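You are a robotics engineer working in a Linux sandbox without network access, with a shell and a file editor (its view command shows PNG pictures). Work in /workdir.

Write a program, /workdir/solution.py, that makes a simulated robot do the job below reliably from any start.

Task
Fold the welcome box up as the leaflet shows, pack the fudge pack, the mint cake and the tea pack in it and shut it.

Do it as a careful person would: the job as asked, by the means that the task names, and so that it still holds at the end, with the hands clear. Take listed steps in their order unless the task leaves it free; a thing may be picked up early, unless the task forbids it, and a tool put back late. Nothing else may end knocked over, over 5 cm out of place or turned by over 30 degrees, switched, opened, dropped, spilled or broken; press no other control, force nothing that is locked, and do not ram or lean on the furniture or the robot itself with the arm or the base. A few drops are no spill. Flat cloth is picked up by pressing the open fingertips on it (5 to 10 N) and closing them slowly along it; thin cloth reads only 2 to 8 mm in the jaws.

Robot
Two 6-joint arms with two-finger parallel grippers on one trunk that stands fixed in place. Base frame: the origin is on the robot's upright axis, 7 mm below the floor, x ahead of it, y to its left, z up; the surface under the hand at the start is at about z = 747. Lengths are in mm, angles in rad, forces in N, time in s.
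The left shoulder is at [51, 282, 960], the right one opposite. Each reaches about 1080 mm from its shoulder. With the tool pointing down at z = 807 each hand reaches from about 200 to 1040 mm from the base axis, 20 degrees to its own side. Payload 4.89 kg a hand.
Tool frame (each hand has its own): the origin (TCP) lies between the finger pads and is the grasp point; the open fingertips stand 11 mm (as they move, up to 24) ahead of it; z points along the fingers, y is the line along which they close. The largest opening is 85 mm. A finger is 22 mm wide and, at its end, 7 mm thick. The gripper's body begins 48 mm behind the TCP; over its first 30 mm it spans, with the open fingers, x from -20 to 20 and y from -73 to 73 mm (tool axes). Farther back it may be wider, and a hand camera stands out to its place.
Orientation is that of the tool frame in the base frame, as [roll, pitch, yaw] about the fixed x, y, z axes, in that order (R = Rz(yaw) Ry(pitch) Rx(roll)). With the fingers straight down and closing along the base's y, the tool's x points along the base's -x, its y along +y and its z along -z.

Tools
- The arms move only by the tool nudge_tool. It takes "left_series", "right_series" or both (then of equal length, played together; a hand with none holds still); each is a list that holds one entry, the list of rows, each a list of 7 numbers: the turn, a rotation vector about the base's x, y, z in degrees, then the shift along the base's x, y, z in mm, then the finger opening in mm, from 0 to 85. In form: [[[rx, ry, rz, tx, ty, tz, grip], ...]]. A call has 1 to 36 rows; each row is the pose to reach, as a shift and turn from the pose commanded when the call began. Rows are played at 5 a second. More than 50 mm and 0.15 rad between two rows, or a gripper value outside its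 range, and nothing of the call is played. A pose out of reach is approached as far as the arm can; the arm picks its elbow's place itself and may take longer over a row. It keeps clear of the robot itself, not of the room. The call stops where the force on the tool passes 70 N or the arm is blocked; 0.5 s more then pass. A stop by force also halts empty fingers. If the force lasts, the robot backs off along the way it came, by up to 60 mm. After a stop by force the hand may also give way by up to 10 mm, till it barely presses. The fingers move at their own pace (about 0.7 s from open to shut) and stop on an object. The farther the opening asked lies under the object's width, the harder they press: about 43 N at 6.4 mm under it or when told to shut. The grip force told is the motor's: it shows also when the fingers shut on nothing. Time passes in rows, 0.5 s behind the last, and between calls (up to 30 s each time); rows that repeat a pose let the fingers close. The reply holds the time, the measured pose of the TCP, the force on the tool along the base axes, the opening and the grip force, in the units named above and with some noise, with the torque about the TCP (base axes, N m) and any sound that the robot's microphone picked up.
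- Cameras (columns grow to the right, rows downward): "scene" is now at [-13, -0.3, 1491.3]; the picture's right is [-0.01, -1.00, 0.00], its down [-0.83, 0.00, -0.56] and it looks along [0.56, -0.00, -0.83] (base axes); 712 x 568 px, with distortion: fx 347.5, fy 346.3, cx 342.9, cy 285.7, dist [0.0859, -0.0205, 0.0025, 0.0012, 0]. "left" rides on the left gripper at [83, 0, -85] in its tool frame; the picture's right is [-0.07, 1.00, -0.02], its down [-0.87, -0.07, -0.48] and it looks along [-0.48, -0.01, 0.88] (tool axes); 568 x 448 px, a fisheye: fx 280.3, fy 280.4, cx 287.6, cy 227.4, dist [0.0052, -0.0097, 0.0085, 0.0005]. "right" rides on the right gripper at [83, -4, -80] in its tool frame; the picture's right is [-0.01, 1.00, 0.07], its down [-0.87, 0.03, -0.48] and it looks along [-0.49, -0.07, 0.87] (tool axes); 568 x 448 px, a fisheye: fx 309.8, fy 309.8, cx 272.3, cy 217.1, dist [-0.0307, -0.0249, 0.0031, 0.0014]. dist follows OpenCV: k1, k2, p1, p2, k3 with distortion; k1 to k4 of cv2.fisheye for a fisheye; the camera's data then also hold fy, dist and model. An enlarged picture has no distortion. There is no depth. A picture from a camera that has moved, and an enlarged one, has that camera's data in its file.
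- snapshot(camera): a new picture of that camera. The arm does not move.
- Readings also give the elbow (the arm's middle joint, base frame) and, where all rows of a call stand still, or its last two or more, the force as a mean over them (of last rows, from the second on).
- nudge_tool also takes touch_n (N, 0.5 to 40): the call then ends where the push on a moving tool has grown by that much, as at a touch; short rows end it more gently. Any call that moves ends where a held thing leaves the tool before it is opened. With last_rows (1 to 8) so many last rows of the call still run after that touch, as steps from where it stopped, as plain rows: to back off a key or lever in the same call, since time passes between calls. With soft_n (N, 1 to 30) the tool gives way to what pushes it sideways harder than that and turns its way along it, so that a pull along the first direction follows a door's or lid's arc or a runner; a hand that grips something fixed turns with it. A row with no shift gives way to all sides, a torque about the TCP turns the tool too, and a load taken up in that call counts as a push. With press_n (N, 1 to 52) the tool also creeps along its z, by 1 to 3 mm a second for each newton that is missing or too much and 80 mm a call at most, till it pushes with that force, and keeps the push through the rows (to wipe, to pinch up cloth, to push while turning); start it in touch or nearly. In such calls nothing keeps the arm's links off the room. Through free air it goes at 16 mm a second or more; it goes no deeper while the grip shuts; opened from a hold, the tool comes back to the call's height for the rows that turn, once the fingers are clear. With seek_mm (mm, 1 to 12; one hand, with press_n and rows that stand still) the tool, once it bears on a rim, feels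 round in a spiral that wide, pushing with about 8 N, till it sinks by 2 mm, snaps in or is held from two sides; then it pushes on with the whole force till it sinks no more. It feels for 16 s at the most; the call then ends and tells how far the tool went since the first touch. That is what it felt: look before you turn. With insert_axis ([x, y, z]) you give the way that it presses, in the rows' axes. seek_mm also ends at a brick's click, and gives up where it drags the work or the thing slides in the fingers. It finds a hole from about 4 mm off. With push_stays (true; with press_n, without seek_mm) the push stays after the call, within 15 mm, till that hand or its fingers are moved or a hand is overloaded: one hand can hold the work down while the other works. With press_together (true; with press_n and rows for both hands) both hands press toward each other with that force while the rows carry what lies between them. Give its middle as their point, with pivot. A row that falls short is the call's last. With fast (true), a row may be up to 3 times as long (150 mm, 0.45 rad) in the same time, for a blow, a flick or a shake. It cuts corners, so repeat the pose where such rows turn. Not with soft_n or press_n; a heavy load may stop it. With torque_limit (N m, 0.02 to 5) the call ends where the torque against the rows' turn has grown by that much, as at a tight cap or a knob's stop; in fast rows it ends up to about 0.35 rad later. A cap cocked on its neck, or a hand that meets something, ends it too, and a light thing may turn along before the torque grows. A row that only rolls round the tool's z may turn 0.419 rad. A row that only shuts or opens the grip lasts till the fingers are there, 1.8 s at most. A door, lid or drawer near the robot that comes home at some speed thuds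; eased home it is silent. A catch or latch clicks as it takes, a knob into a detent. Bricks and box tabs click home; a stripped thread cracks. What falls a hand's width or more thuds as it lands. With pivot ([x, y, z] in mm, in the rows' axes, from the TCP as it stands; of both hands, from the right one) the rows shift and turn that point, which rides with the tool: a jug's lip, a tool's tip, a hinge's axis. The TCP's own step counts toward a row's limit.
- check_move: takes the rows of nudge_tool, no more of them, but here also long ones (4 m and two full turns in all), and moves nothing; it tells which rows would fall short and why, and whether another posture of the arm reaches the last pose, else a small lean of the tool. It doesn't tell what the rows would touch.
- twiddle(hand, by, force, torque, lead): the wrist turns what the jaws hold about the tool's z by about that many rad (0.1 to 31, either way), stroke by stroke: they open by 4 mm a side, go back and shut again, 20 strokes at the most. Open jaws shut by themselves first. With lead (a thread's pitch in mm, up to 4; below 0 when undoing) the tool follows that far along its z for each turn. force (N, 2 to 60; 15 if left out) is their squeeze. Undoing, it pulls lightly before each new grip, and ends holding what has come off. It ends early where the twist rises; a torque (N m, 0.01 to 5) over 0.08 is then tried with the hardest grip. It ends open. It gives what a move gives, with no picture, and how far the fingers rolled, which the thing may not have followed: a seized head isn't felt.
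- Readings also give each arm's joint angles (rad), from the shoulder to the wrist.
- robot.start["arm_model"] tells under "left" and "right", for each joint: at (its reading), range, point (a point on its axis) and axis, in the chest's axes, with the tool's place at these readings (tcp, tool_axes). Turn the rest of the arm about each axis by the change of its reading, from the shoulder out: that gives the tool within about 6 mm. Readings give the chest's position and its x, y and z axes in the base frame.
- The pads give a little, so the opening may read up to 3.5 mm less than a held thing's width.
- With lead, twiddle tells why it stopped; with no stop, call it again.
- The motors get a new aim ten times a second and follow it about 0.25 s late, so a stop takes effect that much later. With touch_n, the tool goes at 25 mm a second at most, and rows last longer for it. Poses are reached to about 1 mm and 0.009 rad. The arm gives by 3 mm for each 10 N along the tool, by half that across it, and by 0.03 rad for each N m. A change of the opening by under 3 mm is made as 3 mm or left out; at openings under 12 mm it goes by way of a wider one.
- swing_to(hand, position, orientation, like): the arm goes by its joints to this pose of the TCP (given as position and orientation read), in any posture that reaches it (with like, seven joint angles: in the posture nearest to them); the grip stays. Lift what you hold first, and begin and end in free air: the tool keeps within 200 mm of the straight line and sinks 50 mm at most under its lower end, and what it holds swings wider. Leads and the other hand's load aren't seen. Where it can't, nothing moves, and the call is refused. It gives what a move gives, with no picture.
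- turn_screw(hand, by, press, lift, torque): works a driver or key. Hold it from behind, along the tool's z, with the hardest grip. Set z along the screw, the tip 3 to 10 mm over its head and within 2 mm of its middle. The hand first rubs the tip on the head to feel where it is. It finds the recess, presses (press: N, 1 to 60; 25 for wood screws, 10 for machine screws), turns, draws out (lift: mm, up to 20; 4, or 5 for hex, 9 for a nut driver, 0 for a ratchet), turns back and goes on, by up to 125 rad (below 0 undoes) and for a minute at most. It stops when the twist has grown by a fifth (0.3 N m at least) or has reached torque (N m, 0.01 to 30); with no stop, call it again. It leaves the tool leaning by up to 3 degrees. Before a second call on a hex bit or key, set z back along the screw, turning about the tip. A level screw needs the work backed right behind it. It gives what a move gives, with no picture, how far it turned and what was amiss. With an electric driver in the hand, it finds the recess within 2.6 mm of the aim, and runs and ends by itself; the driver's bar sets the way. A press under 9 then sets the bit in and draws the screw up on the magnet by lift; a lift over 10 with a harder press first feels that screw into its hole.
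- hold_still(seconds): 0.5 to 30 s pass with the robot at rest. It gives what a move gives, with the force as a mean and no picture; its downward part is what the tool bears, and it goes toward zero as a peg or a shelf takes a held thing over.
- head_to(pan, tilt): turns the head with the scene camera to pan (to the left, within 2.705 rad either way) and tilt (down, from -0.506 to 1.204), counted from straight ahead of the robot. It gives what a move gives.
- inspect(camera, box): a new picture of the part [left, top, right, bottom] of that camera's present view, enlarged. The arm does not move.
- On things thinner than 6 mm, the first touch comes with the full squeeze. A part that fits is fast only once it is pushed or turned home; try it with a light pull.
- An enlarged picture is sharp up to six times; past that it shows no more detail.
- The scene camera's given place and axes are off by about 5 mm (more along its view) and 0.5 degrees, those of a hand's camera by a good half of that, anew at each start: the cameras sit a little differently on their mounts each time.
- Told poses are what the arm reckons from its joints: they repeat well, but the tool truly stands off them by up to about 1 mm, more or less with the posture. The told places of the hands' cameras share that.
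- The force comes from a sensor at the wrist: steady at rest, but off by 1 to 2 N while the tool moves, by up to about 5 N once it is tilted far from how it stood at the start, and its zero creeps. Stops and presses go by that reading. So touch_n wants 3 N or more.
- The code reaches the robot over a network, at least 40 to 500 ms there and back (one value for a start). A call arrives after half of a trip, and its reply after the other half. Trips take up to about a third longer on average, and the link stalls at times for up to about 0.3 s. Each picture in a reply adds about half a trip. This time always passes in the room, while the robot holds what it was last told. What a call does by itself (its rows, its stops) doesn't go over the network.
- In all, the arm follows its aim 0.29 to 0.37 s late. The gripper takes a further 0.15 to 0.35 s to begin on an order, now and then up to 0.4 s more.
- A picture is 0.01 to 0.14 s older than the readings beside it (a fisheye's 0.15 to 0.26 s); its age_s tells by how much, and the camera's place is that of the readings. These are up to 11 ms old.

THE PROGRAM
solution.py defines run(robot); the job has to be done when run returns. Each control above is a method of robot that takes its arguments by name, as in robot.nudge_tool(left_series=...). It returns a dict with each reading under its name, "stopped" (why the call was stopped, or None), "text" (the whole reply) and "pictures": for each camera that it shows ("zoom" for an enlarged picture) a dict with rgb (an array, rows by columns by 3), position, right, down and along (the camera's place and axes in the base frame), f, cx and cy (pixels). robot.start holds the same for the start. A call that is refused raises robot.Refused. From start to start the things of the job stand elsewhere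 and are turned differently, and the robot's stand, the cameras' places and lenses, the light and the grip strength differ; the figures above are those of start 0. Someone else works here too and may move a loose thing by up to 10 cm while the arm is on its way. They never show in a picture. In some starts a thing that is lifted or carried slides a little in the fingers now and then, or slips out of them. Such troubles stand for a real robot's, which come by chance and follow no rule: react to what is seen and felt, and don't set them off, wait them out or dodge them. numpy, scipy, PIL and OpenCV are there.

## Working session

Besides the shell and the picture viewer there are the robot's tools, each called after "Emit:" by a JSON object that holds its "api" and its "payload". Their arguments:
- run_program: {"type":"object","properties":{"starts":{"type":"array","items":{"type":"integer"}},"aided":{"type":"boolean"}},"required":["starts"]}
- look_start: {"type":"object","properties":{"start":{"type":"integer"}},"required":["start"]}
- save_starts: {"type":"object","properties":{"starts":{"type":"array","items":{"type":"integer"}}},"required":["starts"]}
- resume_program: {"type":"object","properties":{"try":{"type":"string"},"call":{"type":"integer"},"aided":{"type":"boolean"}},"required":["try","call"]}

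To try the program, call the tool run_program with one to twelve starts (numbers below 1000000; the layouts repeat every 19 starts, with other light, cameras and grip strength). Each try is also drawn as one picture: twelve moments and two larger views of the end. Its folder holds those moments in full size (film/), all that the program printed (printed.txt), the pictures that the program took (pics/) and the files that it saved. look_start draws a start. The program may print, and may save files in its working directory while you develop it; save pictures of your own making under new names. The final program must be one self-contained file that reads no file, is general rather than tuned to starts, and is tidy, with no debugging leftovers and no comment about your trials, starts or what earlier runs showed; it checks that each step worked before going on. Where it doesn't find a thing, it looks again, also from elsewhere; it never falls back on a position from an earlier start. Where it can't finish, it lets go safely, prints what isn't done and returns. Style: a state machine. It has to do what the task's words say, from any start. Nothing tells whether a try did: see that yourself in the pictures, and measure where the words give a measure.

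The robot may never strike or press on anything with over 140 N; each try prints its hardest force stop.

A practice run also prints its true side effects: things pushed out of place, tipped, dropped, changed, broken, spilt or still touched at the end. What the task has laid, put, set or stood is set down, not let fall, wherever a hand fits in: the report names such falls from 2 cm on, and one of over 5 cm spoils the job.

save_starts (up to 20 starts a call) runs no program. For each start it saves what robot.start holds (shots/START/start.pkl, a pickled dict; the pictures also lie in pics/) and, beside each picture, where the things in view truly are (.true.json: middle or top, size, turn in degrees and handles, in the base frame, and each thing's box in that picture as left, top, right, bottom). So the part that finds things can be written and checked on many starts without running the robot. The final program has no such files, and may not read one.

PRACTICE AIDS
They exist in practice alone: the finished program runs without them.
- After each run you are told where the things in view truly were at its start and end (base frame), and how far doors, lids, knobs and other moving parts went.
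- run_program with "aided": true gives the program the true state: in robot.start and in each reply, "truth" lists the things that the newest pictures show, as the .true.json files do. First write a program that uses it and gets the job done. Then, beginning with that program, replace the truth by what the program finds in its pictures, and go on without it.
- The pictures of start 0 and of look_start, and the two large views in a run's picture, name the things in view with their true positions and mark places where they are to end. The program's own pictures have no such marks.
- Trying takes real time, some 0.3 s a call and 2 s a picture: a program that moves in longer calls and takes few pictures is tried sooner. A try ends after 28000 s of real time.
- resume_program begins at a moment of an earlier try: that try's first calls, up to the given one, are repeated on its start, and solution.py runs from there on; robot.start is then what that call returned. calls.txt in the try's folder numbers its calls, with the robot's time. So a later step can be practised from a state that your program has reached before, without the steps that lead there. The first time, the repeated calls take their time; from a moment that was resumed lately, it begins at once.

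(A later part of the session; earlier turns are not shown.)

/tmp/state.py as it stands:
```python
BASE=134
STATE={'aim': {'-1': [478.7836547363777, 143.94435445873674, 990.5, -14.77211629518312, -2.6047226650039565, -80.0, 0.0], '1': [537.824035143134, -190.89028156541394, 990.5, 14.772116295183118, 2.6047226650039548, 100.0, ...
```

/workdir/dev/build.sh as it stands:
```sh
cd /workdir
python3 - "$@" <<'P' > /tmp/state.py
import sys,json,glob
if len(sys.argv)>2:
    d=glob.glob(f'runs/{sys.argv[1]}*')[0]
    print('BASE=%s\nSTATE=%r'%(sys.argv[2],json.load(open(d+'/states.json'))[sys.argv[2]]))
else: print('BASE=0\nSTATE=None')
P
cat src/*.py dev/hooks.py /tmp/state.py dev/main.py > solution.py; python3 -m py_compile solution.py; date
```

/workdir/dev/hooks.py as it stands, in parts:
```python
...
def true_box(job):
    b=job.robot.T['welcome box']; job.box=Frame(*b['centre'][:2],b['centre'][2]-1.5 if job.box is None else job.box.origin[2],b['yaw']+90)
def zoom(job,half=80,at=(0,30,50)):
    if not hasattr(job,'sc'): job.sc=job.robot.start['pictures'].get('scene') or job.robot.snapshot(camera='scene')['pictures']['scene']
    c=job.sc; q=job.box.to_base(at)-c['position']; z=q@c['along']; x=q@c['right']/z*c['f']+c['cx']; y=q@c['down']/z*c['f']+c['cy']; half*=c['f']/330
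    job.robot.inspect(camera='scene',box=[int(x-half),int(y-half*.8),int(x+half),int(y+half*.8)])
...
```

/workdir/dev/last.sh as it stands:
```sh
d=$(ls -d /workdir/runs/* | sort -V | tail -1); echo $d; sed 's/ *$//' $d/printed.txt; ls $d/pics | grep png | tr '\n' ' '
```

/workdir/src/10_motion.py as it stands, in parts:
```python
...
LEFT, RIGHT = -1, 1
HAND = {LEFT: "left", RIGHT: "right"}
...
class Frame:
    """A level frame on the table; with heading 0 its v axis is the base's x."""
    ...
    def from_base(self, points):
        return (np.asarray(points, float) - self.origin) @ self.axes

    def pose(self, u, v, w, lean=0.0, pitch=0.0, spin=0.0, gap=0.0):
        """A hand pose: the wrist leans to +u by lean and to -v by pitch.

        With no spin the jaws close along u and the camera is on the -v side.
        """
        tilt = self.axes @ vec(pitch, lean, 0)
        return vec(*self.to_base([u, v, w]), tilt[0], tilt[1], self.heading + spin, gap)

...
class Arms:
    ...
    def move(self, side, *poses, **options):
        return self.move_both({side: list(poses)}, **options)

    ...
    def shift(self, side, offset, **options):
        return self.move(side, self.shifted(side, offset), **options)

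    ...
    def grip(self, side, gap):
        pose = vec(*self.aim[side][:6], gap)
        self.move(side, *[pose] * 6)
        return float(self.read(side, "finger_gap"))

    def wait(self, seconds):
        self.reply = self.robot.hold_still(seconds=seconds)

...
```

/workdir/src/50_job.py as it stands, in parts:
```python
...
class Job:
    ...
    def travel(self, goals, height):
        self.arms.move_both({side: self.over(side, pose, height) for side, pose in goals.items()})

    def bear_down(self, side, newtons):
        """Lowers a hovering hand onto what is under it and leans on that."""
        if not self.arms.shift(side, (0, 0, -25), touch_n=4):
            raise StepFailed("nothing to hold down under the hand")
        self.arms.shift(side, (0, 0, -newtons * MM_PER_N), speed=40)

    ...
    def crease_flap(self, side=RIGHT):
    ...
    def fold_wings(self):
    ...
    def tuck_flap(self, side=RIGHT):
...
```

```bash
cd /workdir && python3 -c "
import json
d=json.load(open('shots/4/pics/000_scene.true.json'))
for o in d['things']: print(o)
" | cut -c1-420; cat dev/rect0.py; ls pics | head -50
```

```text
{'name': 'welcome box', 'centre': [524.0, -20.0, 732.0], 'size': [206.0, 128.0, 3.0], 'yaw': -80.0, 'tilt': 0, 'foot_top_z': [730.0, 733.0], 'box': [334, 276, 424, 326]}
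{'name': 'fudge pack', 'centre': [486.0, 320.0, 741.0], 'size': [103.0, 49.0, 21.0], 'yaw': -117.0, 'tilt': 0, 'foot_top_z': [730.0, 751.0], 'box': [212, 286, 261, 323]}
{'name': 'welcome box inside', 'top': [528.0, -19.0, 733.0], 'size': [162.0, 101.0], 'yaw': -80.0}
{'name': 'mint cake', 'centre': [655.0, -340.0, 738.0], 'size': [93.0, 42.0, 15.0], 'yaw': -30.0, 'tilt': 0, 'foot_top_z': [730.0, 746.0], 'box': [484, 248, 513, 280]}
{'name': 'tea pack', 'centre': [831.0, -216.0, 742.0], 'size': [74.0, 55.0, 23.0], 'yaw': -159.0, 'tilt': 0, 'foot_top_z': [730.0, 754.0], 'box': [431, 204, 461, 229]}
{'name': 'welcome box left back ear', 'centre': [596.0, 123.0, 732.0], 'handles': [[588.0, 145.0, 732.0]], 'moves': 'turns', 'axis': [0.99, 0.17, 0.0], 'pivot': [603.0, 95.0, 732.0], 'now': 0.0, 'shut_open': [90.0, 0.0], 'box': [311, 265, 335, 284]}
{'name': 'welcome box left inner wall', 'centre': [490.0, 181.0, 732.0], 'handles': [[486.0, 204.0, 732.0]], 'moves': 'turns', 'axis': [0.99, 0.17, 0.0], 'pivot': [495.0, 151.0, 732.0], 'now': 0.0, 'shut_open': [90.0, 0.0], 'box': [281, 286, 308, 329]}
{'name': 'welcome box left wall top', 'centre': [496.0, 148.0, 732.0], 'moves': 'turns', 'axis': [0.99, 0.17, 0.0], 'pivot': [497.0, 144.0, 732.0], 'now': 0.0, 'shut_open': [90.0, 0.0], 'box': [307, 285, 311, 328]}
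{'name': 'welcome box left outer wall', 'centre': [502.0, 113.0, 732.0], 'moves': 'turns', 'axis': [0.99, 0.17, 0.0], 'pivot': [507.0, 82.0, 732.0], 'now': 0.0, 'shut_open': [90.0, 0.0], 'box': [309, 282, 338, 329]}
{'name': 'welcome box left lid wing', 'centre': [693.0, 126.0, 732.0], 'handles': [[703.0, 150.0, 732.0]], 'moves': 'turns', 'axis': [0.99, 0.17, 0.0], 'pivot': [694.0, 102.0, 732.0], 'now': 0.0, 'shut_open': [90.0, 0.0], 'box': [315, 232, 337, 263]}
{'name': 'welcome box right inner wall', 'centre': [558.0, -221.0, 732.0], 'handles': [[562.0, -244.0, 732.0]], 'moves': 'turns', 'axis': [-0.99, -0.17, 0.0], 'pivot': [553.0, -191.0, 732.0], 'now': 0.0, 'shut_open': [90.0, 0.0], 'box': [439, 273, 476, 314]}
{'name': 'welcome box right wall top', 'centre': [553.0, -187.0, 732.0], 'moves': 'turns', 'axis': [-0.99, -0.17, 0.0], 'pivot': [552.0, -184.0, 732.0], 'now': 0.0, 'shut_open': [90.0, 0.0], 'box': [437, 274, 452, 314]}
{'name': 'welcome box back wall', 'centre': [619.0, -4.0, 732.0], 'moves': 'turns', 'axis': [0.17, -0.99, 0.0], 'pivot': [587.0, -9.0, 732.0], 'now': -0.0, 'shut_open': [90.0, 0.0], 'box': [333, 258, 411, 282]}
{'name': 'welcome box left front ear', 'centre': [410.0, 91.0, 732.0], 'handles': [[410.0, 115.0, 732.0]], 'moves': 'turns', 'axis': [0.99, 0.17, 0.0], 'pivot': [413.0, 63.0, 732.0], 'now': -0.0, 'shut_open': [90.0, 0.0], 'box': [315, 327, 341, 350]}
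{'name': 'welcome box lid', 'centre': [711.0, 12.0, 732.0], 'moves': 'turns', 'axis': [0.17, -0.99, 0.0], 'pivot': [650.0, 1.0, 732.0], 'now': 0.0, 'shut_open': [90.0, 0.0], 'box': [333, 226, 404, 263]}
{'name': 'welcome box right outer wall', 'centre': [547.0, -153.0, 732.0], 'moves': 'turns', 'axis': [-0.99, -0.17, 0.0], 'pivot': [542.0, -122.0, 732.0], 'now': 0.0, 'shut_open': [90.0, 0.0], 'box': [413, 273, 451, 318]}
import json,numpy as np,cv2
from PIL import Image
cam=json.load(open('runs/002_start0/pics/008_zoom.json')); im=np.array(Image.open('runs/002_start0/pics/008_zoom.png').convert('RGB'))
# homography from crease crossings
px=np.array([[201,375],[466,449],[507,301],[261,237],[337,78],[543,124],[121,351],[557,475],[182,219],[589,322]],float)
uv=np.array([[-103,-64],[103,-64],[103,64],[-103,64],[-92,251.7],[92,251.7],[-166.3,-64],[166.3,-64],[-166.3,64],[166.3,64]])
def back(p,z=750):
    d=np.array(cam['along'])+(p[0]-cam['cx'])/cam['f']*np.array(cam['right'])+(p[1]-cam['cy'])/cam['f']*np.array(cam['down'])
    return np.array(cam['position'])+d*(z-cam['position'][2])/d[2]
P=np.array([back(p) for p in px])[:,:2]
c=P[:4].mean(0); e=(P[1]+P[2]-P[0]-P[3]+P[7]+P[9]-P[6]-P[8]); a=np.arctan2(e[1],e[0]); print(c,np.degrees(a))
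S=2.5
U,V=np.meshgrid(np.arange(-260,260,1/S),np.arange(330,-150,-1/S))
X=c[0]+U*np.cos(a)-V*np.sin(a);Y=c[1]+U*np.sin(a)+V*np.cos(a)
Q=np.stack([X,Y,0*X+750],-1)-cam['position']
z=Q@cam['along']
o=cv2.remap(im,(Q@cam['right']/z*cam['f']+cam['cx']).astype('f'),(Q@cam['down']/z*cam['f']+cam['cy']).astype('f'),cv2.INTER_CUBIC)
m=(o[...,1]>115).astype('uint8')
cs,_=cv2.findContours(m,cv2.RETR_LIST,cv2.CHAIN_APPROX_NONE)
for k in cs:
    if cv2.contourArea(k)>200:
        q=cv2.approxPolyDP(k,2.5,True)[:,0]
        print([(round(float(x/S-260),1),round(float(330-y/S),1)) for x,y in q])
for u in range(-250,251,50):
    cv2.line(o,(int((u+260)*S),0),(int((u+260)*S),2000),(255,0,0),1);cv2.putText(o,str(u),(int((u+260)*S),15),0,.5,(255,255,0))
for v in range(-100,301,50):
    cv2.line(o,(0,int((330-v)*S)),(2000,int((330-v)*S)),(255,0,0),1);cv2.putText(o,str(v),(0,int((330-v)*S)),0,.5,(255,255,0))
Image.fromarray(o).save('/tmp/a.png')
```

```bash
cd /workdir && cat > dev/common.py <<'E'
import json,pickle,numpy as np,cv2
from PIL import Image
def load(s):
    st=pickle.load(open(f'/workdir/shots/{s}/start.pkl','rb')); T={}
    for c in('scene','left','right'):
        for o in json.load(open(f'/workdir/shots/{s}/pics/000_{c}.true.json'))['things']: T[o['name']]=o
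    return st,T
def pic(path):
    c=json.load(open(path+'.json')); c['rgb']=np.array(Image.open(path+'.png').convert('RGB')); return c
def proj(c,P):
    Q=np.asarray(P,float)-np.array(c['position']); z=Q@np.array(c['along']); x=Q@np.array(c['right'])/z; y=Q@np.array(c['down'])/z
    d=c.get('dist')
    if d is not None:
        r2=x*x+y*y
        if len(d)==4:
            r=np.sqrt(r2)+1e-9; t=np.arctan(r); k=t*(1+d[0]*t**2+d[1]*t**4+d[2]*t**6+d[3]*t**8)/r; x,y=x*k,y*k
        else:
            k=1+d[0]*r2+d[1]*r2**2+d[4]*r2**3; x,y=x*k+2*d[2]*x*y+d[3]*(r2+2*x*x),y*k+d[2]*(r2+2*y*y)+2*d[3]*x*y
    return np.stack([x*c['f']+c['cx'],y*c.get('fy',c['f'])+c['cy']],-1)
def top(c,z,res=3,x0=150,x1=1150,y0=-800,y1=800):
    Y,X=np.meshgrid(np.arange(y1,y0,-res),np.arange(x1,x0,-res))
    p=proj(c,np.stack([X,Y,0*X+z],-1)).astype('f')
    return cv2.remap(c['rgb'],p[...,0],p[...,1],cv2.INTER_LINEAR)
def sheet(ims,cols,path='/tmp/a.png'):
    h=max(i.shape[0] for i in ims); w=max(i.shape[1] for i in ims); rows=-(-len(ims)//cols); o=np.zeros((rows*h,cols*w,3),'uint8')
    for k,i in enumerate(ims):
        if i.ndim==2: i=np.dstack([i]*3)
        o[k//cols*h:k//cols*h+i.shape[0],k%cols*w:k%cols*w+i.shape[1]]=i
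    Image.fromarray(o).save(path)
E
cat > /tmp/t.py <<'E'
import sys; sys.path.insert(0,'/workdir/dev')
from common import *
ims=[]
for s in range(19):
    st,T=load(s); z=T['welcome box']['foot_top_z'][0]
    o=top(st['pictures']['scene'],z,res=3.6,x0=150,x1=1250,y0=-700,y1=700).copy()
    o=(255*(o/255.)**.7).astype('uint8')
    for x in (300,500,700,900,1100): cv2.line(o,(0,int((1250-x)/3.6)),(12,int((1250-x)/3.6)),(255,255,0))
    cv2.putText(o,str(s),(15,25),0,.8,(255,255,0),2); ims.append(o)
sheet(ims,5)
E
python3 /tmp/t.py
```

```text
(no output)
```

View /tmp/a.png

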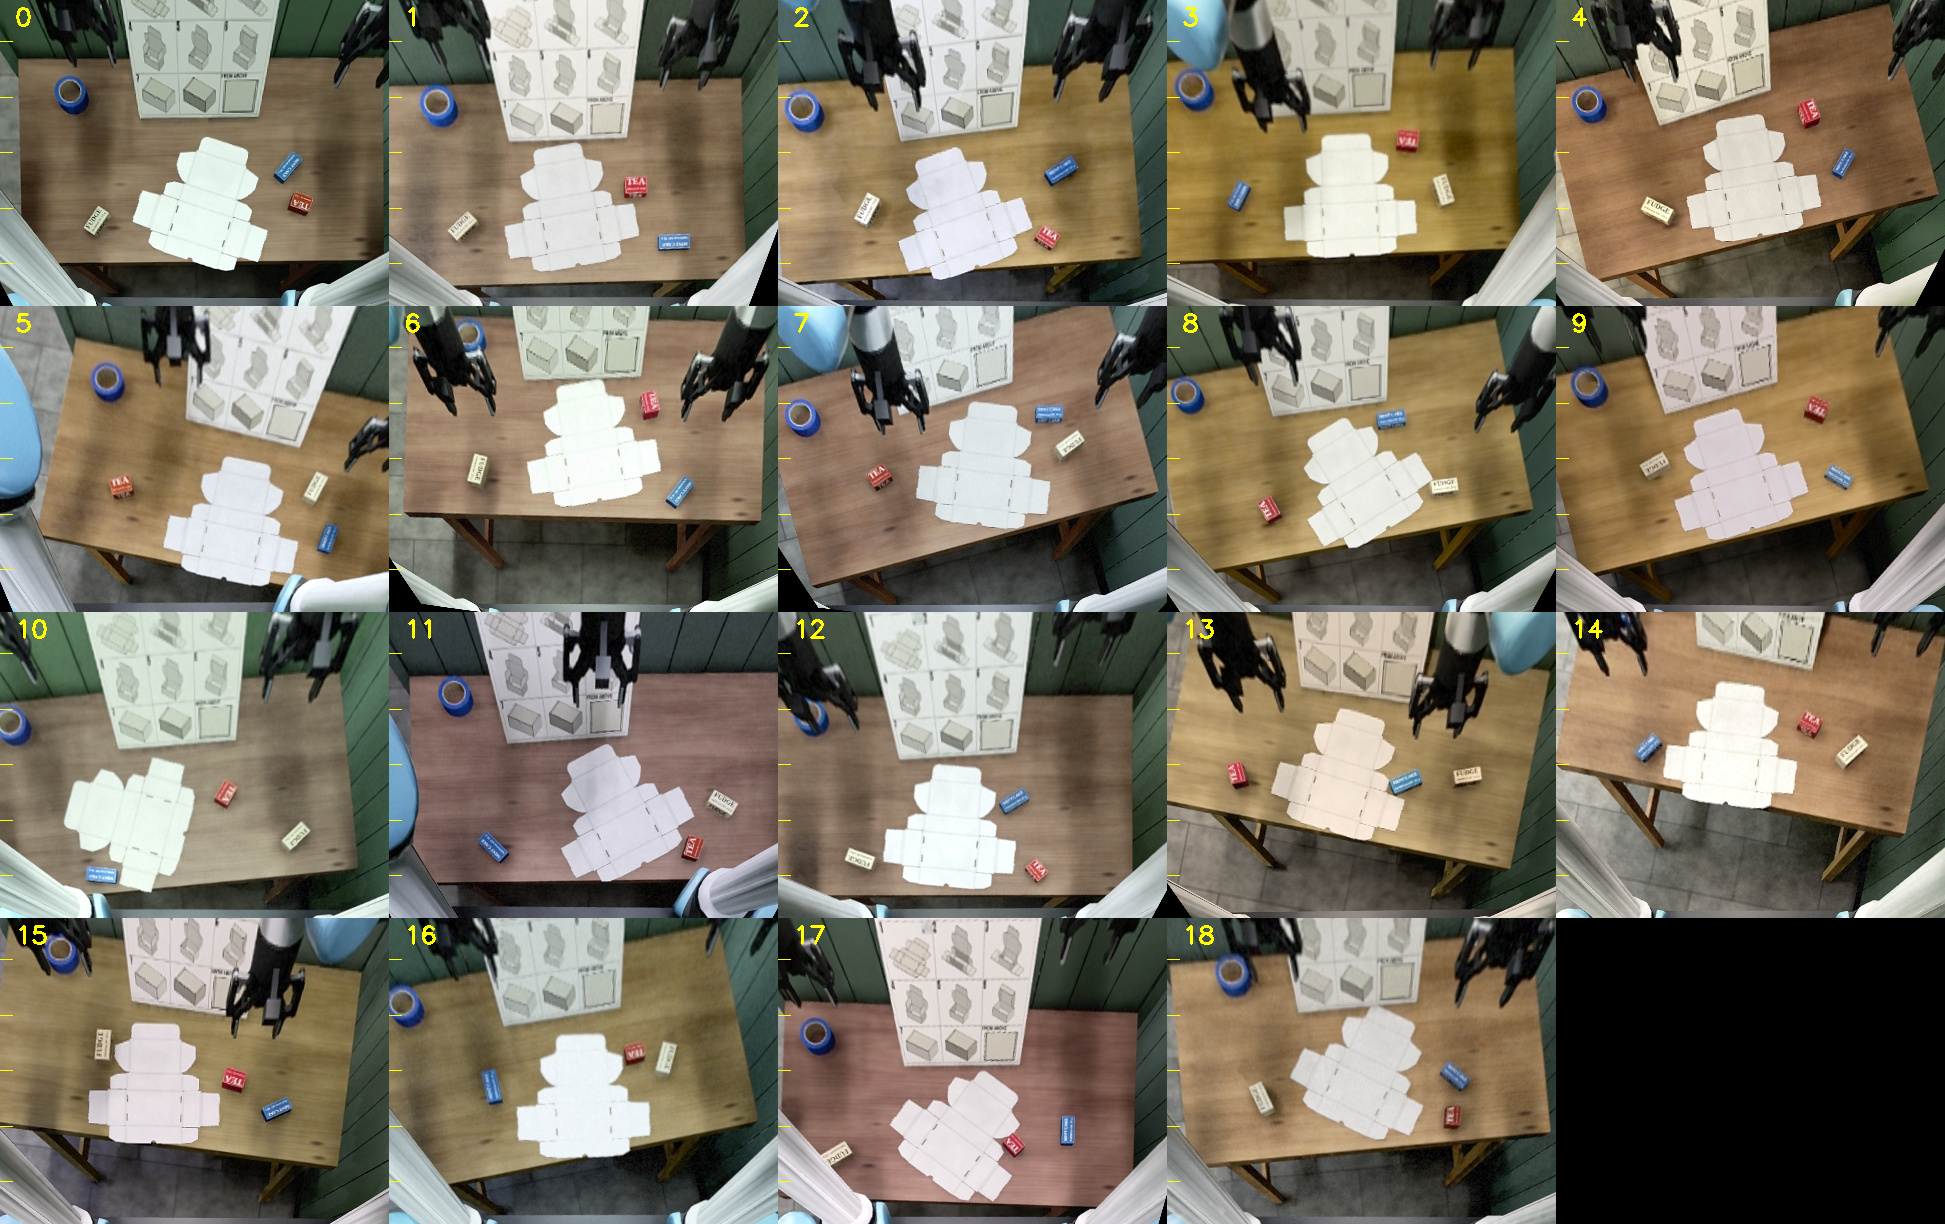

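```bash
cd /workdir && ls runs/036*/pics runs/044*/pics runs/047*/pics | grep -v json; cat > /tmp/t.py <<'E'
import sys,glob; sys.path.insert(0,'/workdir/dev')
from common import *
fs=[sorted(glob.glob('runs/036*/pics/*zoom.png'))[0],sorted(glob.glob('runs/044*/pics/*zoom.png'))[-1],sorted(glob.glob('runs/047*/pics/*zoom.png'))[0],sorted(glob.glob('runs/049*/pics/*zoom.png'))[-1]]
print(fs); ims=[pic(f[:-4])['rgb'] for f in fs]; print([i.shape for i in ims]); sheet(ims,2)
E
python3 /tmp/t.py
```

```text
runs/036_start4/pics:
000_left.png
000_right.png
000_scene.png
079_zoom.png
094_zoom.png

runs/044_start4/pics:
159_scene.png
160_zoom.png

runs/047_start4/pics:
172_scene.png
173_zoom.png
182_zoom.png
194_zoom.png
['runs/036_start4/pics/079_zoom.png', 'runs/044_start4/pics/160_zoom.png', 'runs/047_start4/pics/173_zoom.png', 'runs/049_start4/pics/196_zoom.png']
[(571, 712, 3), (571, 712, 3), (571, 712, 3), (571, 712, 3)]
```

View /tmp/a.png

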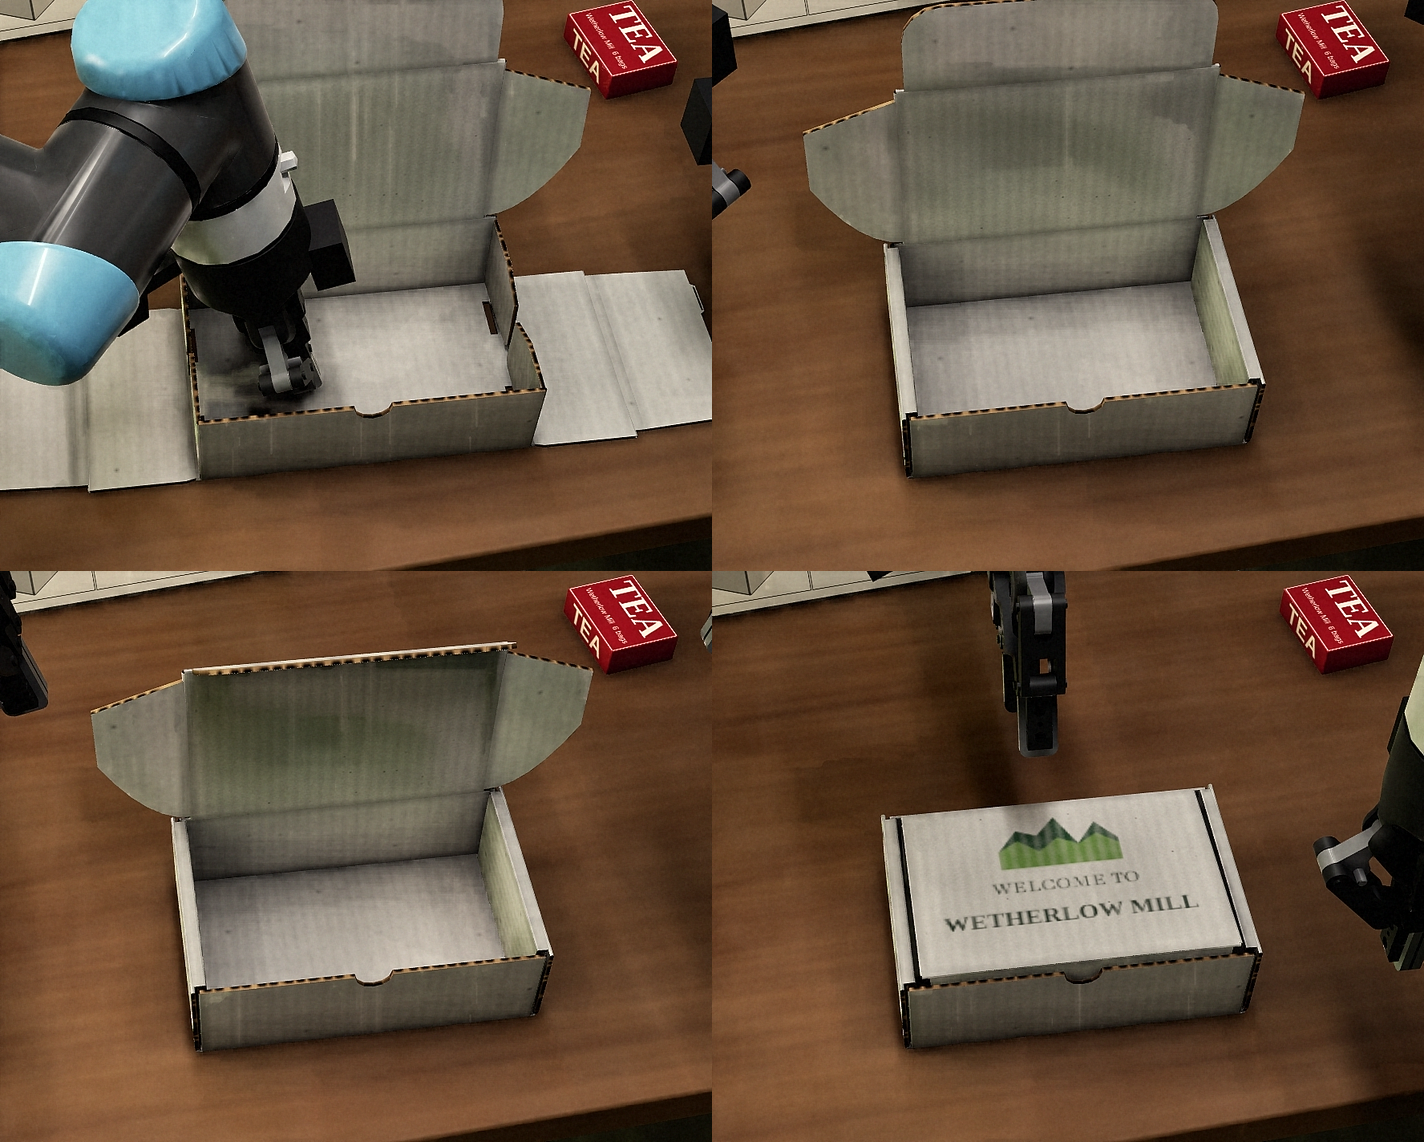

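```bash
cd /workdir && cat > dev/main.py <<'E'
def main(j):
    A=j.arms; j.robot.snapshot(camera='scene'); true_box(j); b=j.box; P=b.pose; z=b.origin[2]
    def where(n):
        o=j.robot.T[n]; print('   ',n,b.from_base(o['centre']),o['yaw']-b.heading,o['tilt'],o['size']); return o
    for name,side,u,tip in(('fudge pack',LEFT,-26,5),('mint cake',RIGHT,26,5),('tea pack',RIGHT,3,12)):
        o=where(name); h=(o['yaw']-b.heading+90)%180-90+b.heading; W=o['size'][1]
        F=Frame(*o['centre'][:2],z,h)
        j.travel({side:F.pose(0,0,60,pitch=12,gap=W+22)},120)
        j.robot.snapshot(camera=HAND[side])
        A.move(side,F.pose(0,0,tip,pitch=12,gap=W+22),touch_n=5)
        for g in (W+3,W-.1,W-3.2,W-6.3): A.grip(side,g)
        A.carrying=True
        A.move(side,F.pose(0,0,100,pitch=12,gap=g),P(side*190,-20,100,pitch=12,gap=g),P(u,0,100,pitch=12,gap=g),P(u,0,tip+14,pitch=12,gap=g))
        where(name)
        A.move(side,P(u,0,tip-4,pitch=12,gap=g),touch_n=4); A.carrying=False
        A.grip(side,W+7); A.shift(side,(0,0,40)); where(name)
        if name!='tea pack':
            A.move(side,P(u-side*(W/2+22),0,45,pitch=12),P(u-side*(W/2+22),0,45,pitch=12),P(u-side*(W/2+22),0,45,pitch=12),P(u-side*(W/2+22),0,9,pitch=12))
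            A.move(side,P(side*(84-W-12),0,9,pitch=12),speed=40); where(name)
            A.move(side,P(0,0,12,pitch=12))
        A.move(side,P(0,-5,100,pitch=12,gap=A.aim[side][6]),P(side*220,-20,120,pitch=12,gap=A.aim[side][6]))
    zoom(j)
    for n in('fudge pack','mint cake','tea pack'): where(n)
    j.crease_flap(); true_box(j); j.fold_wings(); true_box(j); j.tuck_flap(); zoom(j)
E
sh dev/build.sh 044 124
```

```text
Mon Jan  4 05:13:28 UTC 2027
```

Emit:
{"api": "resume_program", "payload": {"try": "044_start4", "call": 124, "aided": true}}

```text
start 4: the program ran to its end; ended at 508 s after 73 calls; force stops 0; side effects: none; picture: runs/051_start4/film.png
truly, at the start (base frame, mm): welcome box middle [524.0, -20.0, 732.0], turned -80.0 degrees; fudge pack middle [486.0, 320.0, 741.0], turned -117.0 degrees; welcome box inside top [528.0, -19.0, 733.0], turned -80.0 degrees; mint cake middle [655.0, -340.0, 738.0], turned -30.0 degrees; tea pack middle [831.0, -216.0, 742.0], turned -159.0 degrees; welcome box left back ear middle [596.0, 123.0, 732.0], turned to 0.0 degrees (shut 90.0, open 0.0); welcome box left inner wall middle [490.0, 181.0, 732.0], turned to 0.0 degrees (shut 90.0, open 0.0); welcome box left wall top middle [496.0, 148.0, 732.0], turned to 0.0 degrees (shut 90.0, open 0.0); welcome box left outer wall middle [502.0, 113.0, 732.0], turned to 0.0 degrees (shut 90.0, open 0.0); welcome box left lid wing middle [693.0, 126.0, 732.0], turned to 0.0 degrees (shut 90.0, open 0.0); welcome box right inner wall middle [558.0, -221.0, 732.0], turned to 0.0 degrees (shut 90.0, open 0.0); welcome box right wall top middle [553.0, -187.0, 732.0], turned to 0.0 degrees (shut 90.0, open 0.0); welcome box back wall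 middle [619.0, -4.0, 732.0], turned to -0.0 degrees (shut 90.0, open 0.0); welcome box left front ear middle [410.0, 91.0, 732.0], turned to -0.0 degrees (shut 90.0, open 0.0); welcome box lid middle [711.0, 12.0, 732.0], turned to 0.0 degrees (shut 90.0, open 0.0); welcome box right outer wall middle [547.0, -153.0, 732.0], turned to 0.0 degrees (shut 90.0, open 0.0)
truly, at the end (base frame, mm): welcome box middle [531.0, -10.0, 732.0], turned -80.0 degrees; fudge pack middle [520.0, 41.0, 744.0], turned -170.0 degrees; mint cake middle [544.0, -78.0, 741.0], turned 12.0 degrees; welcome box lid middle [531.0, -10.0, 799.0], turned to 85.0 degrees (shut 90.0, open 0.0); welcome box back wall middle [593.0, 1.0, 764.0], turned to 91.2 degrees (shut 90.0, open 0.0); welcome box left wall top middle [514.0, 89.0, 795.0], turned to 87.9 degrees (shut 90.0, open 0.0); welcome box right front ear middle [513.0, -115.0, 763.0], turned to 89.6 degrees (shut 90.0, open 0.0); welcome box left lid wing middle [513.0, 81.0, 776.0], turned to 88.9 degrees (shut 90.0, open 0.0); welcome box right wall top middle [548.0, -109.0, 795.0], turned to 86.0 degrees (shut 90.0, open 0.0); welcome box left inner wall middle [514.0, 85.0, 764.0], turned to 91.5 degrees (shut 90.0, open 0.0); welcome box right lid wing middle [545.0, -101.0, 776.0], turned to 88.9 degrees (shut 90.0, open 0.0); welcome box left outer wall middle [513.0, 92.0, 764.0], turned to 89.6 degrees (shut 90.0, open 0.0); welcome box right outer wall middle [549.0, -112.0, 764.0], turned to 89.6 degrees (shut 90.0, open 0.0); welcome box right inner wall middle [548.0, -105.0, 764.0], turned to 93.3 degrees (shut 90.0, open 0.0); welcome box tuck flap middle [471.0, -20.0, 775.0], turned to 94.2 degrees (shut 90.0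, open 0.0); welcome box left front ear middle [479.0, 83.0, 763.0], turned to 89.6 degrees (shut 90.0, open 0.0)
truly, parts that move: welcome box left back ear turns from 90 (shut) to 0 (open) degrees: 0 at the start, 0 to 0 on the way, 0 at the end; welcome box left inner wall turns from 90 (shut) to 0 (open) degrees: 0 at the start, 0 to 91.5 on the way, 91.5 at the end; welcome box left wall top turns from 90 (shut) to 0 (open) degrees: 0 at the start, 0 to 87.9 on the way, 87.9 at the end; welcome box left outer wall turns from 90 (shut) to 0 (open) degrees: 0 at the start, 0 to 90.1 on the way, 89.6 at the end; welcome box left lid wing turns from 90 (shut) to 0 (open) degrees: 0 at the start, -0.1 to 96.1 on the way, 88.9 at the end; welcome box right inner wall turns from 90 (shut) to 0 (open) degrees: 0 at the start, 0 to 93.4 on the way, 93.3 at the end; welcome box right wall top turns from 90 (shut) to 0 (open) degrees: 0 at the start, 0 to 86 on the way, 86 at the end; welcome box back wall turns from 90 (shut) to 0 (open) degrees: -0 at the start, -0 to 91.2 on the way, 91.2 at the end
```

```bash
cd /workdir && sh dev/last.sh
```

```text
/workdir/runs/051_start4
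125 0s _run_module_as_main snap  taken
    fudge pack [-342.1   17.7   10.5] -127.0 0 [103.0, 49.0, 21.0]
126 337s travel l(-343,17,60.2) F(0,-0,-0)
127 0s _run_module_as_main snap  taken
128 341s _run_module_as_main l(-343,18,5.2) F(2,-0,0)
129 342s _run_module_as_main l(-343,18,4.7) F(1,0,-1)
130 345s _run_module_as_main l(-343,17,5.6) F(1,1,-2)
131 348s _run_module_as_main l(-342,17,6.0) F(1,1,-1) g48.0/10
132 350s _run_module_as_main l(-343,17,6.4) F(1,0,-1) g47.1/19
133 354s _run_module_as_main l(-27,-1,20.4) F(1,0,-1) g47.1/19 B=89 F=89
    fudge pack [-26.6  -1.4  25.5] -180.0 0 [103.0, 49.0, 21.0]
134 356s _run_module_as_main l(-27,-0,7.7) F(1,0,0) g47.1/19
135 358s _run_module_as_main l(-27,-1,7.4) F(1,-0,0)
136 359s _run_module_as_main l(-27,-1,47.5) F(1,0,0)
    fudge pack [-26.6  -1.4  13.5] -180.0 0 [103.0, 49.0, 21.0]
137 360s _run_module_as_main l(19,-1,7.7) F(0,-0,0)
138 362s _run_module_as_main l(-24,-1,8.7) F(1,1,0) @527,-10,732,10,t0
    fudge pack [-61.2  -1.4  13.5] -179.0 0 [103.0, 49.0, 21.0]
139 364s _run_module_as_main l(-1,-1,12.0) F(1,-0,0)
140 366s _run_module_as_main l(-221,-21,118.8) F(1,-1,1)
    mint cake [337.2  69.5   7.5] -40.0 0 [93.0, 42.0, 15.0]
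141 370s travel r(337,69,59.9) F(-1,0,2)
142 0s _run_module_as_main snap  taken
143 374s _run_module_as_main r(337,69,5.2) F(-1,-0,1)
144 376s _run_module_as_main r(337,69,5.2) F(-2,0,1)
145 378s _run_module_as_main r(337,69,4.8) F(-2,0,1)
146 380s _run_module_as_main r(338,69,5.7) F(-1,1,1) g40.8/6
147 382s _run_module_as_main r(338,69,5.8) F(-1,1,2) g39.3/16
148 386s _run_module_as_main r(26,-1,20.1) F(-1,1,1) g39.3/16
    mint cake [26.3 -0.6 21.5] 0.0 0 [93.0, 42.0, 15.0]
149 387s _run_module_as_main r(26,-1,8.5) F(-1,0,2) g39.3/16
150 389s _run_module_as_main r(26,-1,7.9) F(-1,1,1)
151 390s _run_module_as_main r(26,-1,48.3) F(-1,1,1)
    mint cake [25.3 -0.4 10.5] 0.0 0 [93.0, 42.0, 15.0]
152 392s _run_module_as_main r(-17,-1,8.7) F(-1,1,1)
153 394s _run_module_as_main r(30,-1,9.4) F(-3,1,2) @528,-12,732,10,t0
    mint cake [62.3  2.2 10.5] 4.0 0 [93.0, 42.0, 15.0]
154 395s _run_module_as_main r(1,-1,11.3) F(-0,-0,2)
155 398s _run_module_as_main r(221,-21,119.6) F(-2,1,1)
    tea pack [245.6 264.4  11.5] -169.0 0 [74.0, 55.0, 23.0]
156 400s travel r(245,263,59.8) F(-1,0,2)
157 0s _run_module_as_main snap  taken
158 403s _run_module_as_main r(246,264,11.6) F(-1,1,2)
159 405s _run_module_as_main r(246,264,11.4) F(-1,0,1)
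160 407s _run_module_as_main r(246,263,11.7) F(-1,-0,1)
161 409s _run_module_as_main r(246,263,11.8) F(-1,0,1) g54.0/10
162 411s _run_module_as_main r(246,263,12.6) F(-1,0,0) g53.7/19
163 415s _run_module_as_main r(3,-1,26.6) F(-1,0,1) g53.7/19
    tea pack [ 3.  -0.5 26.5] -180.0 0 [74.0, 55.0, 23.0]
164 417s _run_module_as_main r(3,-1,18.9) F(-1,1,2) g53.7/19
165 419s _run_module_as_main r(3,-1,19.1) F(-0,-0,4)
166 420s _run_module_as_main r(3,-0,58.1) F(-1,-0,1)
    tea pack [ 3.  -0.5 14.5] -180.0 0 [74.0, 55.0, 23.0]
167 422s _run_module_as_main r(221,-21,119.1) F(-2,1,0)
168 0s _run_module_as_main snap  taken
169 0s _run_module_as_main insp
    fudge pack [-60.   -0.6  13.5] -180.0 0 [103.0, 49.0, 21.0]
    mint cake [62.3  2.2 10.5] 4.0 0 [93.0, 42.0, 15.0]
    tea pack [ 3.  -0.5 14.5] -180.0 0 [74.0, 55.0, 23.0]
170 426s travel l(-104,-10,83.0) F(-1,0,2)
171 428s bear_down l(-104,-10,68.7) F(-1,0,3)
172 429s bear_down l(-103,-10,68.4) F(-1,-4,25)
173 434s travel r(10,66,208.9) F(-0,-0,1)
174 436s crease_flap r(10,66,208.6) F(-1,0,1) g2.7/33 flap=0 lid=-0
175 439s crease_flap r(10,47,191.5) F(-5,-2,3) g2.7/33 @529,-11,732,10,t0 flap=83
176 447s crease_flap hold
177 449s crease_flap r(10,52,203.0) F(-2,1,4) g2.7/33 B=90 flap=48
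178 451s crease_flap r(10,10,239.0) F(-3,1,2)
179 453s crease_flap l(-170,-20,260.2) F(-0,1,1) r(170,-20,260.0) F(-0,1,-0)
180 455s both l(-138,64,147.5) F(0,0,1) r(137,64,147.1) F(-0,0,0)
181 457s both l(-137,64,147.3) F(0,-0,1) g2.7/33 r(137,64,146.8) F(0,1,-0) g2.7/33 Rwing=-0
182 461s both l(-88,19,147.8) F(-1,-0,0) g2.7/33 r(88,19,147.0) F(-0,0,1) g2.7/33 Lwing=96 Rwing=96
183 463s fold_wings hold
184 466s both l(-87,-29,80.3) F(3,-2,3) g2.7/33 r(87,-29,80.6) F(-4,0,5) g2.7/33 @530,-11,732,10,t0
185 470s fold_wings hold @531,-11,732,10,t0
186 477s fold_wings l(-15,44,70.9) F(-0,5,-1) B=91 Lwing=88 lid=51
187 480s fold_wings r(166,-80,110.2) F(-4,1,3) @530,-10,732,10,t0 Rwing=88 lid=48
188 482s tuck_flap l(-14,43,70.1) F(-0,6,3) @529,-10,732,10,t0 lid=52
189 484s tuck_flap r(149,-95,175.3) F(-2,1,2)
190 487s tuck_flap r(-15,-86,105.7) F(-1,-1,4) flap=75 lid=54
191 489s tuck_flap r(-15,-63,89.0) F(-2,-3,2) @532,-10,732,10,t0 flap=108 lid=55
192 492s tuck_flap l(-15,42,66.7) F(0,8,4) g69.6/2 r(-15,-65,73.8) F(-1,-3,1) lid=63
193 494s tuck_flap r(160,-110,120.3) F(-1,0,0) @531,-10,732,10,t0 flap=103
194 498s tuck_flap l(-15,38,56.6) F(0,3,4) g62.4/2 Lwing=89 Rwing=89 flap=95 lid=84
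195 506s tuck_flap hold
196 507s tuck_flap l(-15,69,127.9) F(0,1,-1)
197 0s _run_module_as_main insp

161_scene.png 163_left.png 179_right.png 196_right.png 208_scene.png 209_zoom.png 240_zoom.png 
```

```bash
cd /workdir && cat > dev/show.py <<'E'
import sys,glob; sys.path.insert(0,'/workdir/dev')
from common import *
cols=int(sys.argv[1]); sc=float(sys.argv[2]); fs=[f for a in sys.argv[3:] for f in sorted(glob.glob(a))]
ims=[cv2.resize(np.array(Image.open(f).convert('RGB')),None,fx=sc,fy=sc,interpolation=cv2.INTER_AREA) for f in fs]
for i,f in zip(ims,fs): cv2.putText(i,f.split('/')[-3][:12]+' '+f.split('/')[-1][:3],(4,14),0,.45,(255,255,0))
sheet(ims,cols)
E
python3 dev/show.py 3 .75 'runs/051*/pics/1[679]?_[lr]*.png' 'runs/051*/pics/*zoom.png'
```

```text
(no output)
```

View /tmp/a.png

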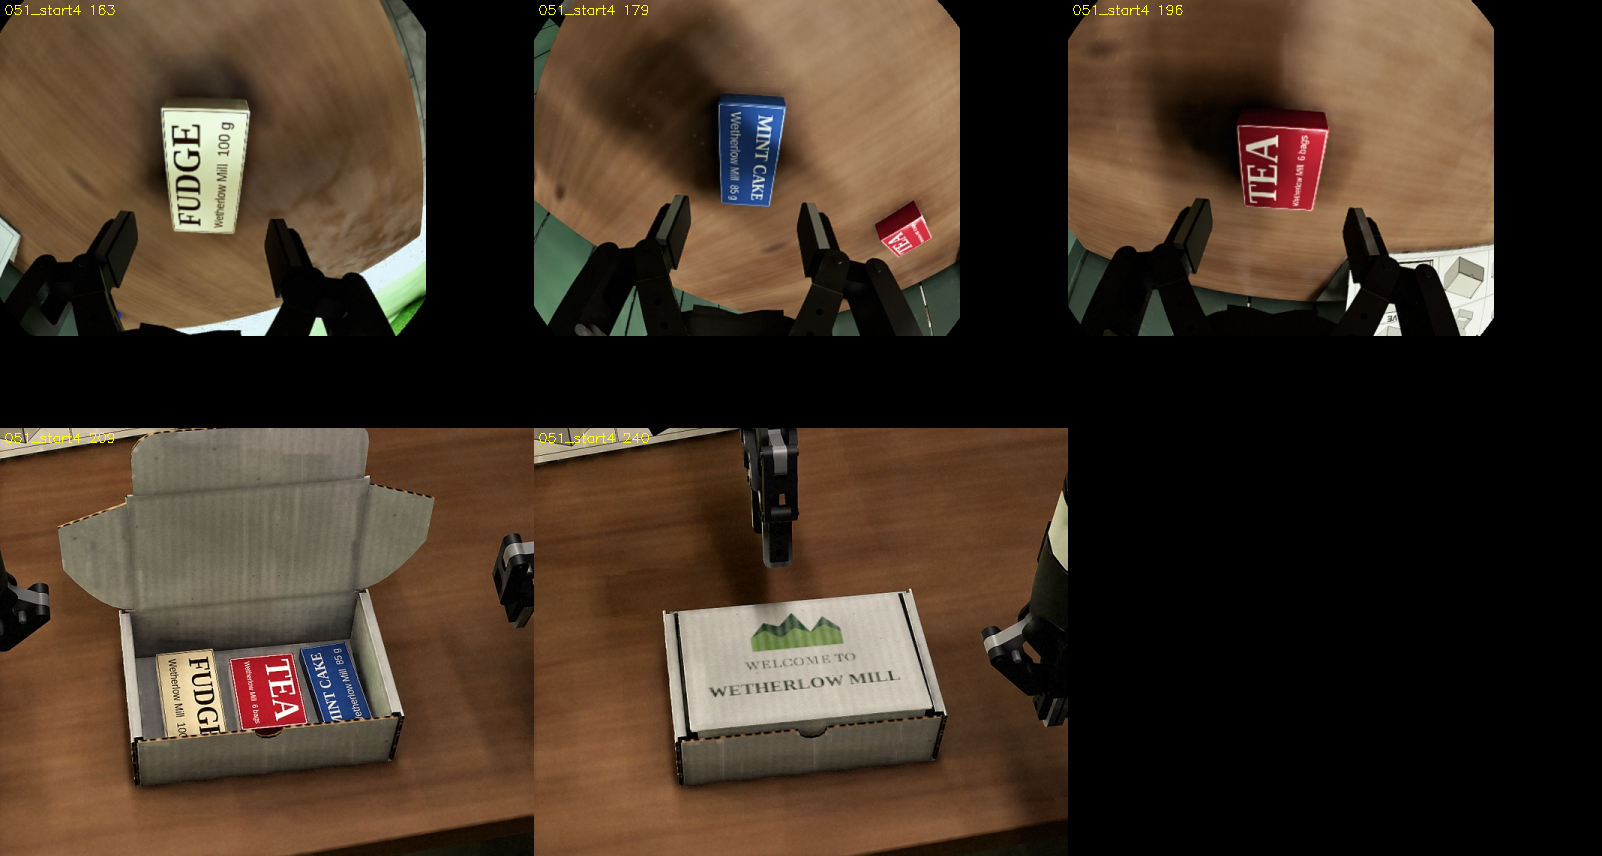

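```bash
cd /workdir && cat > dev/main.py <<'E'
def main(j):
    A=j.arms; j.robot.snapshot(camera='scene'); true_box(j); b=j.box; P=b.pose; z=b.origin[2]
    A.move(LEFT,P(-220,30,150,spin=-45))
    for f in (6,12,20):
        j.travel({RIGHT:P(0,-50,90)},110); j.bear_down(RIGHT,f); A.wait(6); A.move(RIGHT,P(0,-50,100)); A.wait(10)
        print(j.robot.T['welcome box lid']['now'])
    A.move(RIGHT,P(220,0,150)); A.wait(20); zoom(j,50,(0,0,40))
E
sh dev/build.sh 051 196
```

```text
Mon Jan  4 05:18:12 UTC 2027
```

Emit:
{"api": "resume_program", "payload": {"try": "051_start4", "call": 196, "aided": true}}

```text
start 4: the program ran to its end; ended at 514 s after 4 calls; force stops 0; side effects: welcome box lid is still touched; picture: runs/052_start4/film.png
truly, at the start (base frame, mm): welcome box middle [524.0, -20.0, 732.0], turned -80.0 degrees; fudge pack middle [486.0, 320.0, 741.0], turned -117.0 degrees; welcome box inside top [528.0, -19.0, 733.0], turned -80.0 degrees; mint cake middle [655.0, -340.0, 738.0], turned -30.0 degrees; tea pack middle [831.0, -216.0, 742.0], turned -159.0 degrees; welcome box left back ear middle [596.0, 123.0, 732.0], turned to 0.0 degrees (shut 90.0, open 0.0); welcome box left inner wall middle [490.0, 181.0, 732.0], turned to 0.0 degrees (shut 90.0, open 0.0); welcome box left wall top middle [496.0, 148.0, 732.0], turned to 0.0 degrees (shut 90.0, open 0.0); welcome box left outer wall middle [502.0, 113.0, 732.0], turned to 0.0 degrees (shut 90.0, open 0.0); welcome box left lid wing middle [693.0, 126.0, 732.0], turned to 0.0 degrees (shut 90.0, open 0.0); welcome box right inner wall middle [558.0, -221.0, 732.0], turned to 0.0 degrees (shut 90.0, open 0.0); welcome box right wall top middle [553.0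, -187.0, 732.0], turned to 0.0 degrees (shut 90.0, open 0.0); welcome box back wall middle [619.0, -4.0, 732.0], turned to -0.0 degrees (shut 90.0, open 0.0); welcome box left front ear middle [410.0, 91.0, 732.0], turned to -0.0 degrees (shut 90.0, open 0.0); welcome box lid middle [711.0, 12.0, 732.0], turned to 0.0 degrees (shut 90.0, open 0.0); welcome box right outer wall middle [547.0, -153.0, 732.0], turned to 0.0 degrees (shut 90.0, open 0.0)
truly, at the end (base frame, mm): welcome box middle [531.0, -10.0, 732.0], turned -80.0 degrees; fudge pack middle [520.0, 41.0, 744.0], turned -170.0 degrees; welcome box inside top [535.0, -9.0, 733.0], turned -80.0 degrees; welcome box tuck flap middle [470.0, -20.0, 767.0], turned to 90.8 degrees (shut 90.0, open 0.0); welcome box lid middle [531.0, -10.0, 795.0], turned to 88.8 degrees (shut 90.0, open 0.0); welcome box front wall middle [468.0, -21.0, 763.0], turned to 89.1 degrees (shut 90.0, open 0.0); welcome box right wall top middle [548.0, -109.0, 795.0], turned to 86.0 degrees (shut 90.0, open 0.0); welcome box left wall top middle [514.0, 89.0, 795.0], turned to 87.9 degrees (shut 90.0, open 0.0); welcome box right lid wing middle [546.0, -101.0, 771.0], turned to 89.0 degrees (shut 90.0, open 0.0); welcome box left lid wing middle [514.0, 81.0, 771.0], turned to 89.0 degrees (shut 90.0, open 0.0); welcome box right front ear middle [513.0, -115.0, 763.0], turned to 89.6 degrees (shut 90.0, open 0.0); welcome box right inner wall middle [548.0, -105.0, 764.0], turned to 93.3 degrees (shut 90.0, open 0.0); welcome box left inner wall middle [514.0, 85.0, 764.0], turned to 91.5 degrees (shut 90.0, open 0.0); welcome box back wall middle [593.0, 1.0, 764.0], turned to 91.2 degrees (shut 90.0, open 0.0); welcome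 box right outer wall middle [549.0, -112.0, 764.0], turned to 89.6 degrees (shut 90.0, open 0.0); welcome box left outer wall middle [513.0, 92.0, 764.0], turned to 89.6 degrees (shut 90.0, open 0.0)
truly, parts that move: welcome box left back ear turns from 90 (shut) to 0 (open) degrees: 0 at the start, 0 to 0 on the way, 0 at the end; welcome box left inner wall turns from 90 (shut) to 0 (open) degrees: 0 at the start, 0 to 91.5 on the way, 91.5 at the end; welcome box left wall top turns from 90 (shut) to 0 (open) degrees: 0 at the start, 0 to 87.9 on the way, 87.9 at the end; welcome box left outer wall turns from 90 (shut) to 0 (open) degrees: 0 at the start, 0 to 90.1 on the way, 89.6 at the end; welcome box left lid wing turns from 90 (shut) to 0 (open) degrees: 0 at the start, -0.1 to 96.1 on the way, 89 at the end; welcome box right inner wall turns from 90 (shut) to 0 (open) degrees: 0 at the start, 0 to 93.4 on the way, 93.3 at the end; welcome box right wall top turns from 90 (shut) to 0 (open) degrees: 0 at the start, 0 to 86 on the way, 86 at the end; welcome box back wall turns from 90 (shut) to 0 (open) degrees: -0 at the start, -0 to 91.2 on the way, 91.2 at the end
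```

```bash
cd /workdir && sh dev/last.sh
```

```text
/workdir/runs/052_start4
197 0s _run_module_as_main snap F=89 taken
198 510s _run_module_as_main l(-220,30,150.3) F(0,1,-0) LFe=90
199 512s travel r(0,-50,89.7) F(-1,-0,0)
200 514s bear_down r(0,-50,65.6) F(-0,-1,3) flap=91 lid=89
Traceback (most recent call last):
  File "solution.py", line 537, in run
    main(job)
    ~~~~^^^^^
  File "solution.py", line 548, in main
    j.travel({RIGHT:P(0,-50,90)},110); j.bear_down(RIGHT,f); A.wait(6); A.move(RIGHT,P(0,-50,100)); A.wait(10)
                                       ~~~~~~~~~~~^^^^^^^^^
  File "solution.py", line 218, in bear_down
    raise StepFailed("nothing to hold down under the hand")
<run_path>.StepFailed: nothing to hold down under the hand


242_scene.png 
```

```bash
cd /workdir && cat > dev/main.py <<'E'
def main(j):
    A=j.arms; j.robot.snapshot(camera='scene'); true_box(j); b=j.box; P=b.pose; z=b.origin[2]
    A.move(LEFT,P(-220,30,150,spin=-45)); j.travel({RIGHT:P(0,-48,90)},110)
    for w in (64,61,58,54):
        A.move(RIGHT,P(0,-48,w),speed=40); A.wait(6); A.move(RIGHT,P(0,-48,90),speed=60); A.wait(10)
        print(j.robot.T['welcome box lid']['now'])
    A.move(RIGHT,P(220,0,150)); A.wait(20); zoom(j,50,(0,0,40))
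E
sh dev/build.sh 051 196
```

```text
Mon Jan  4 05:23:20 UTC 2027
```

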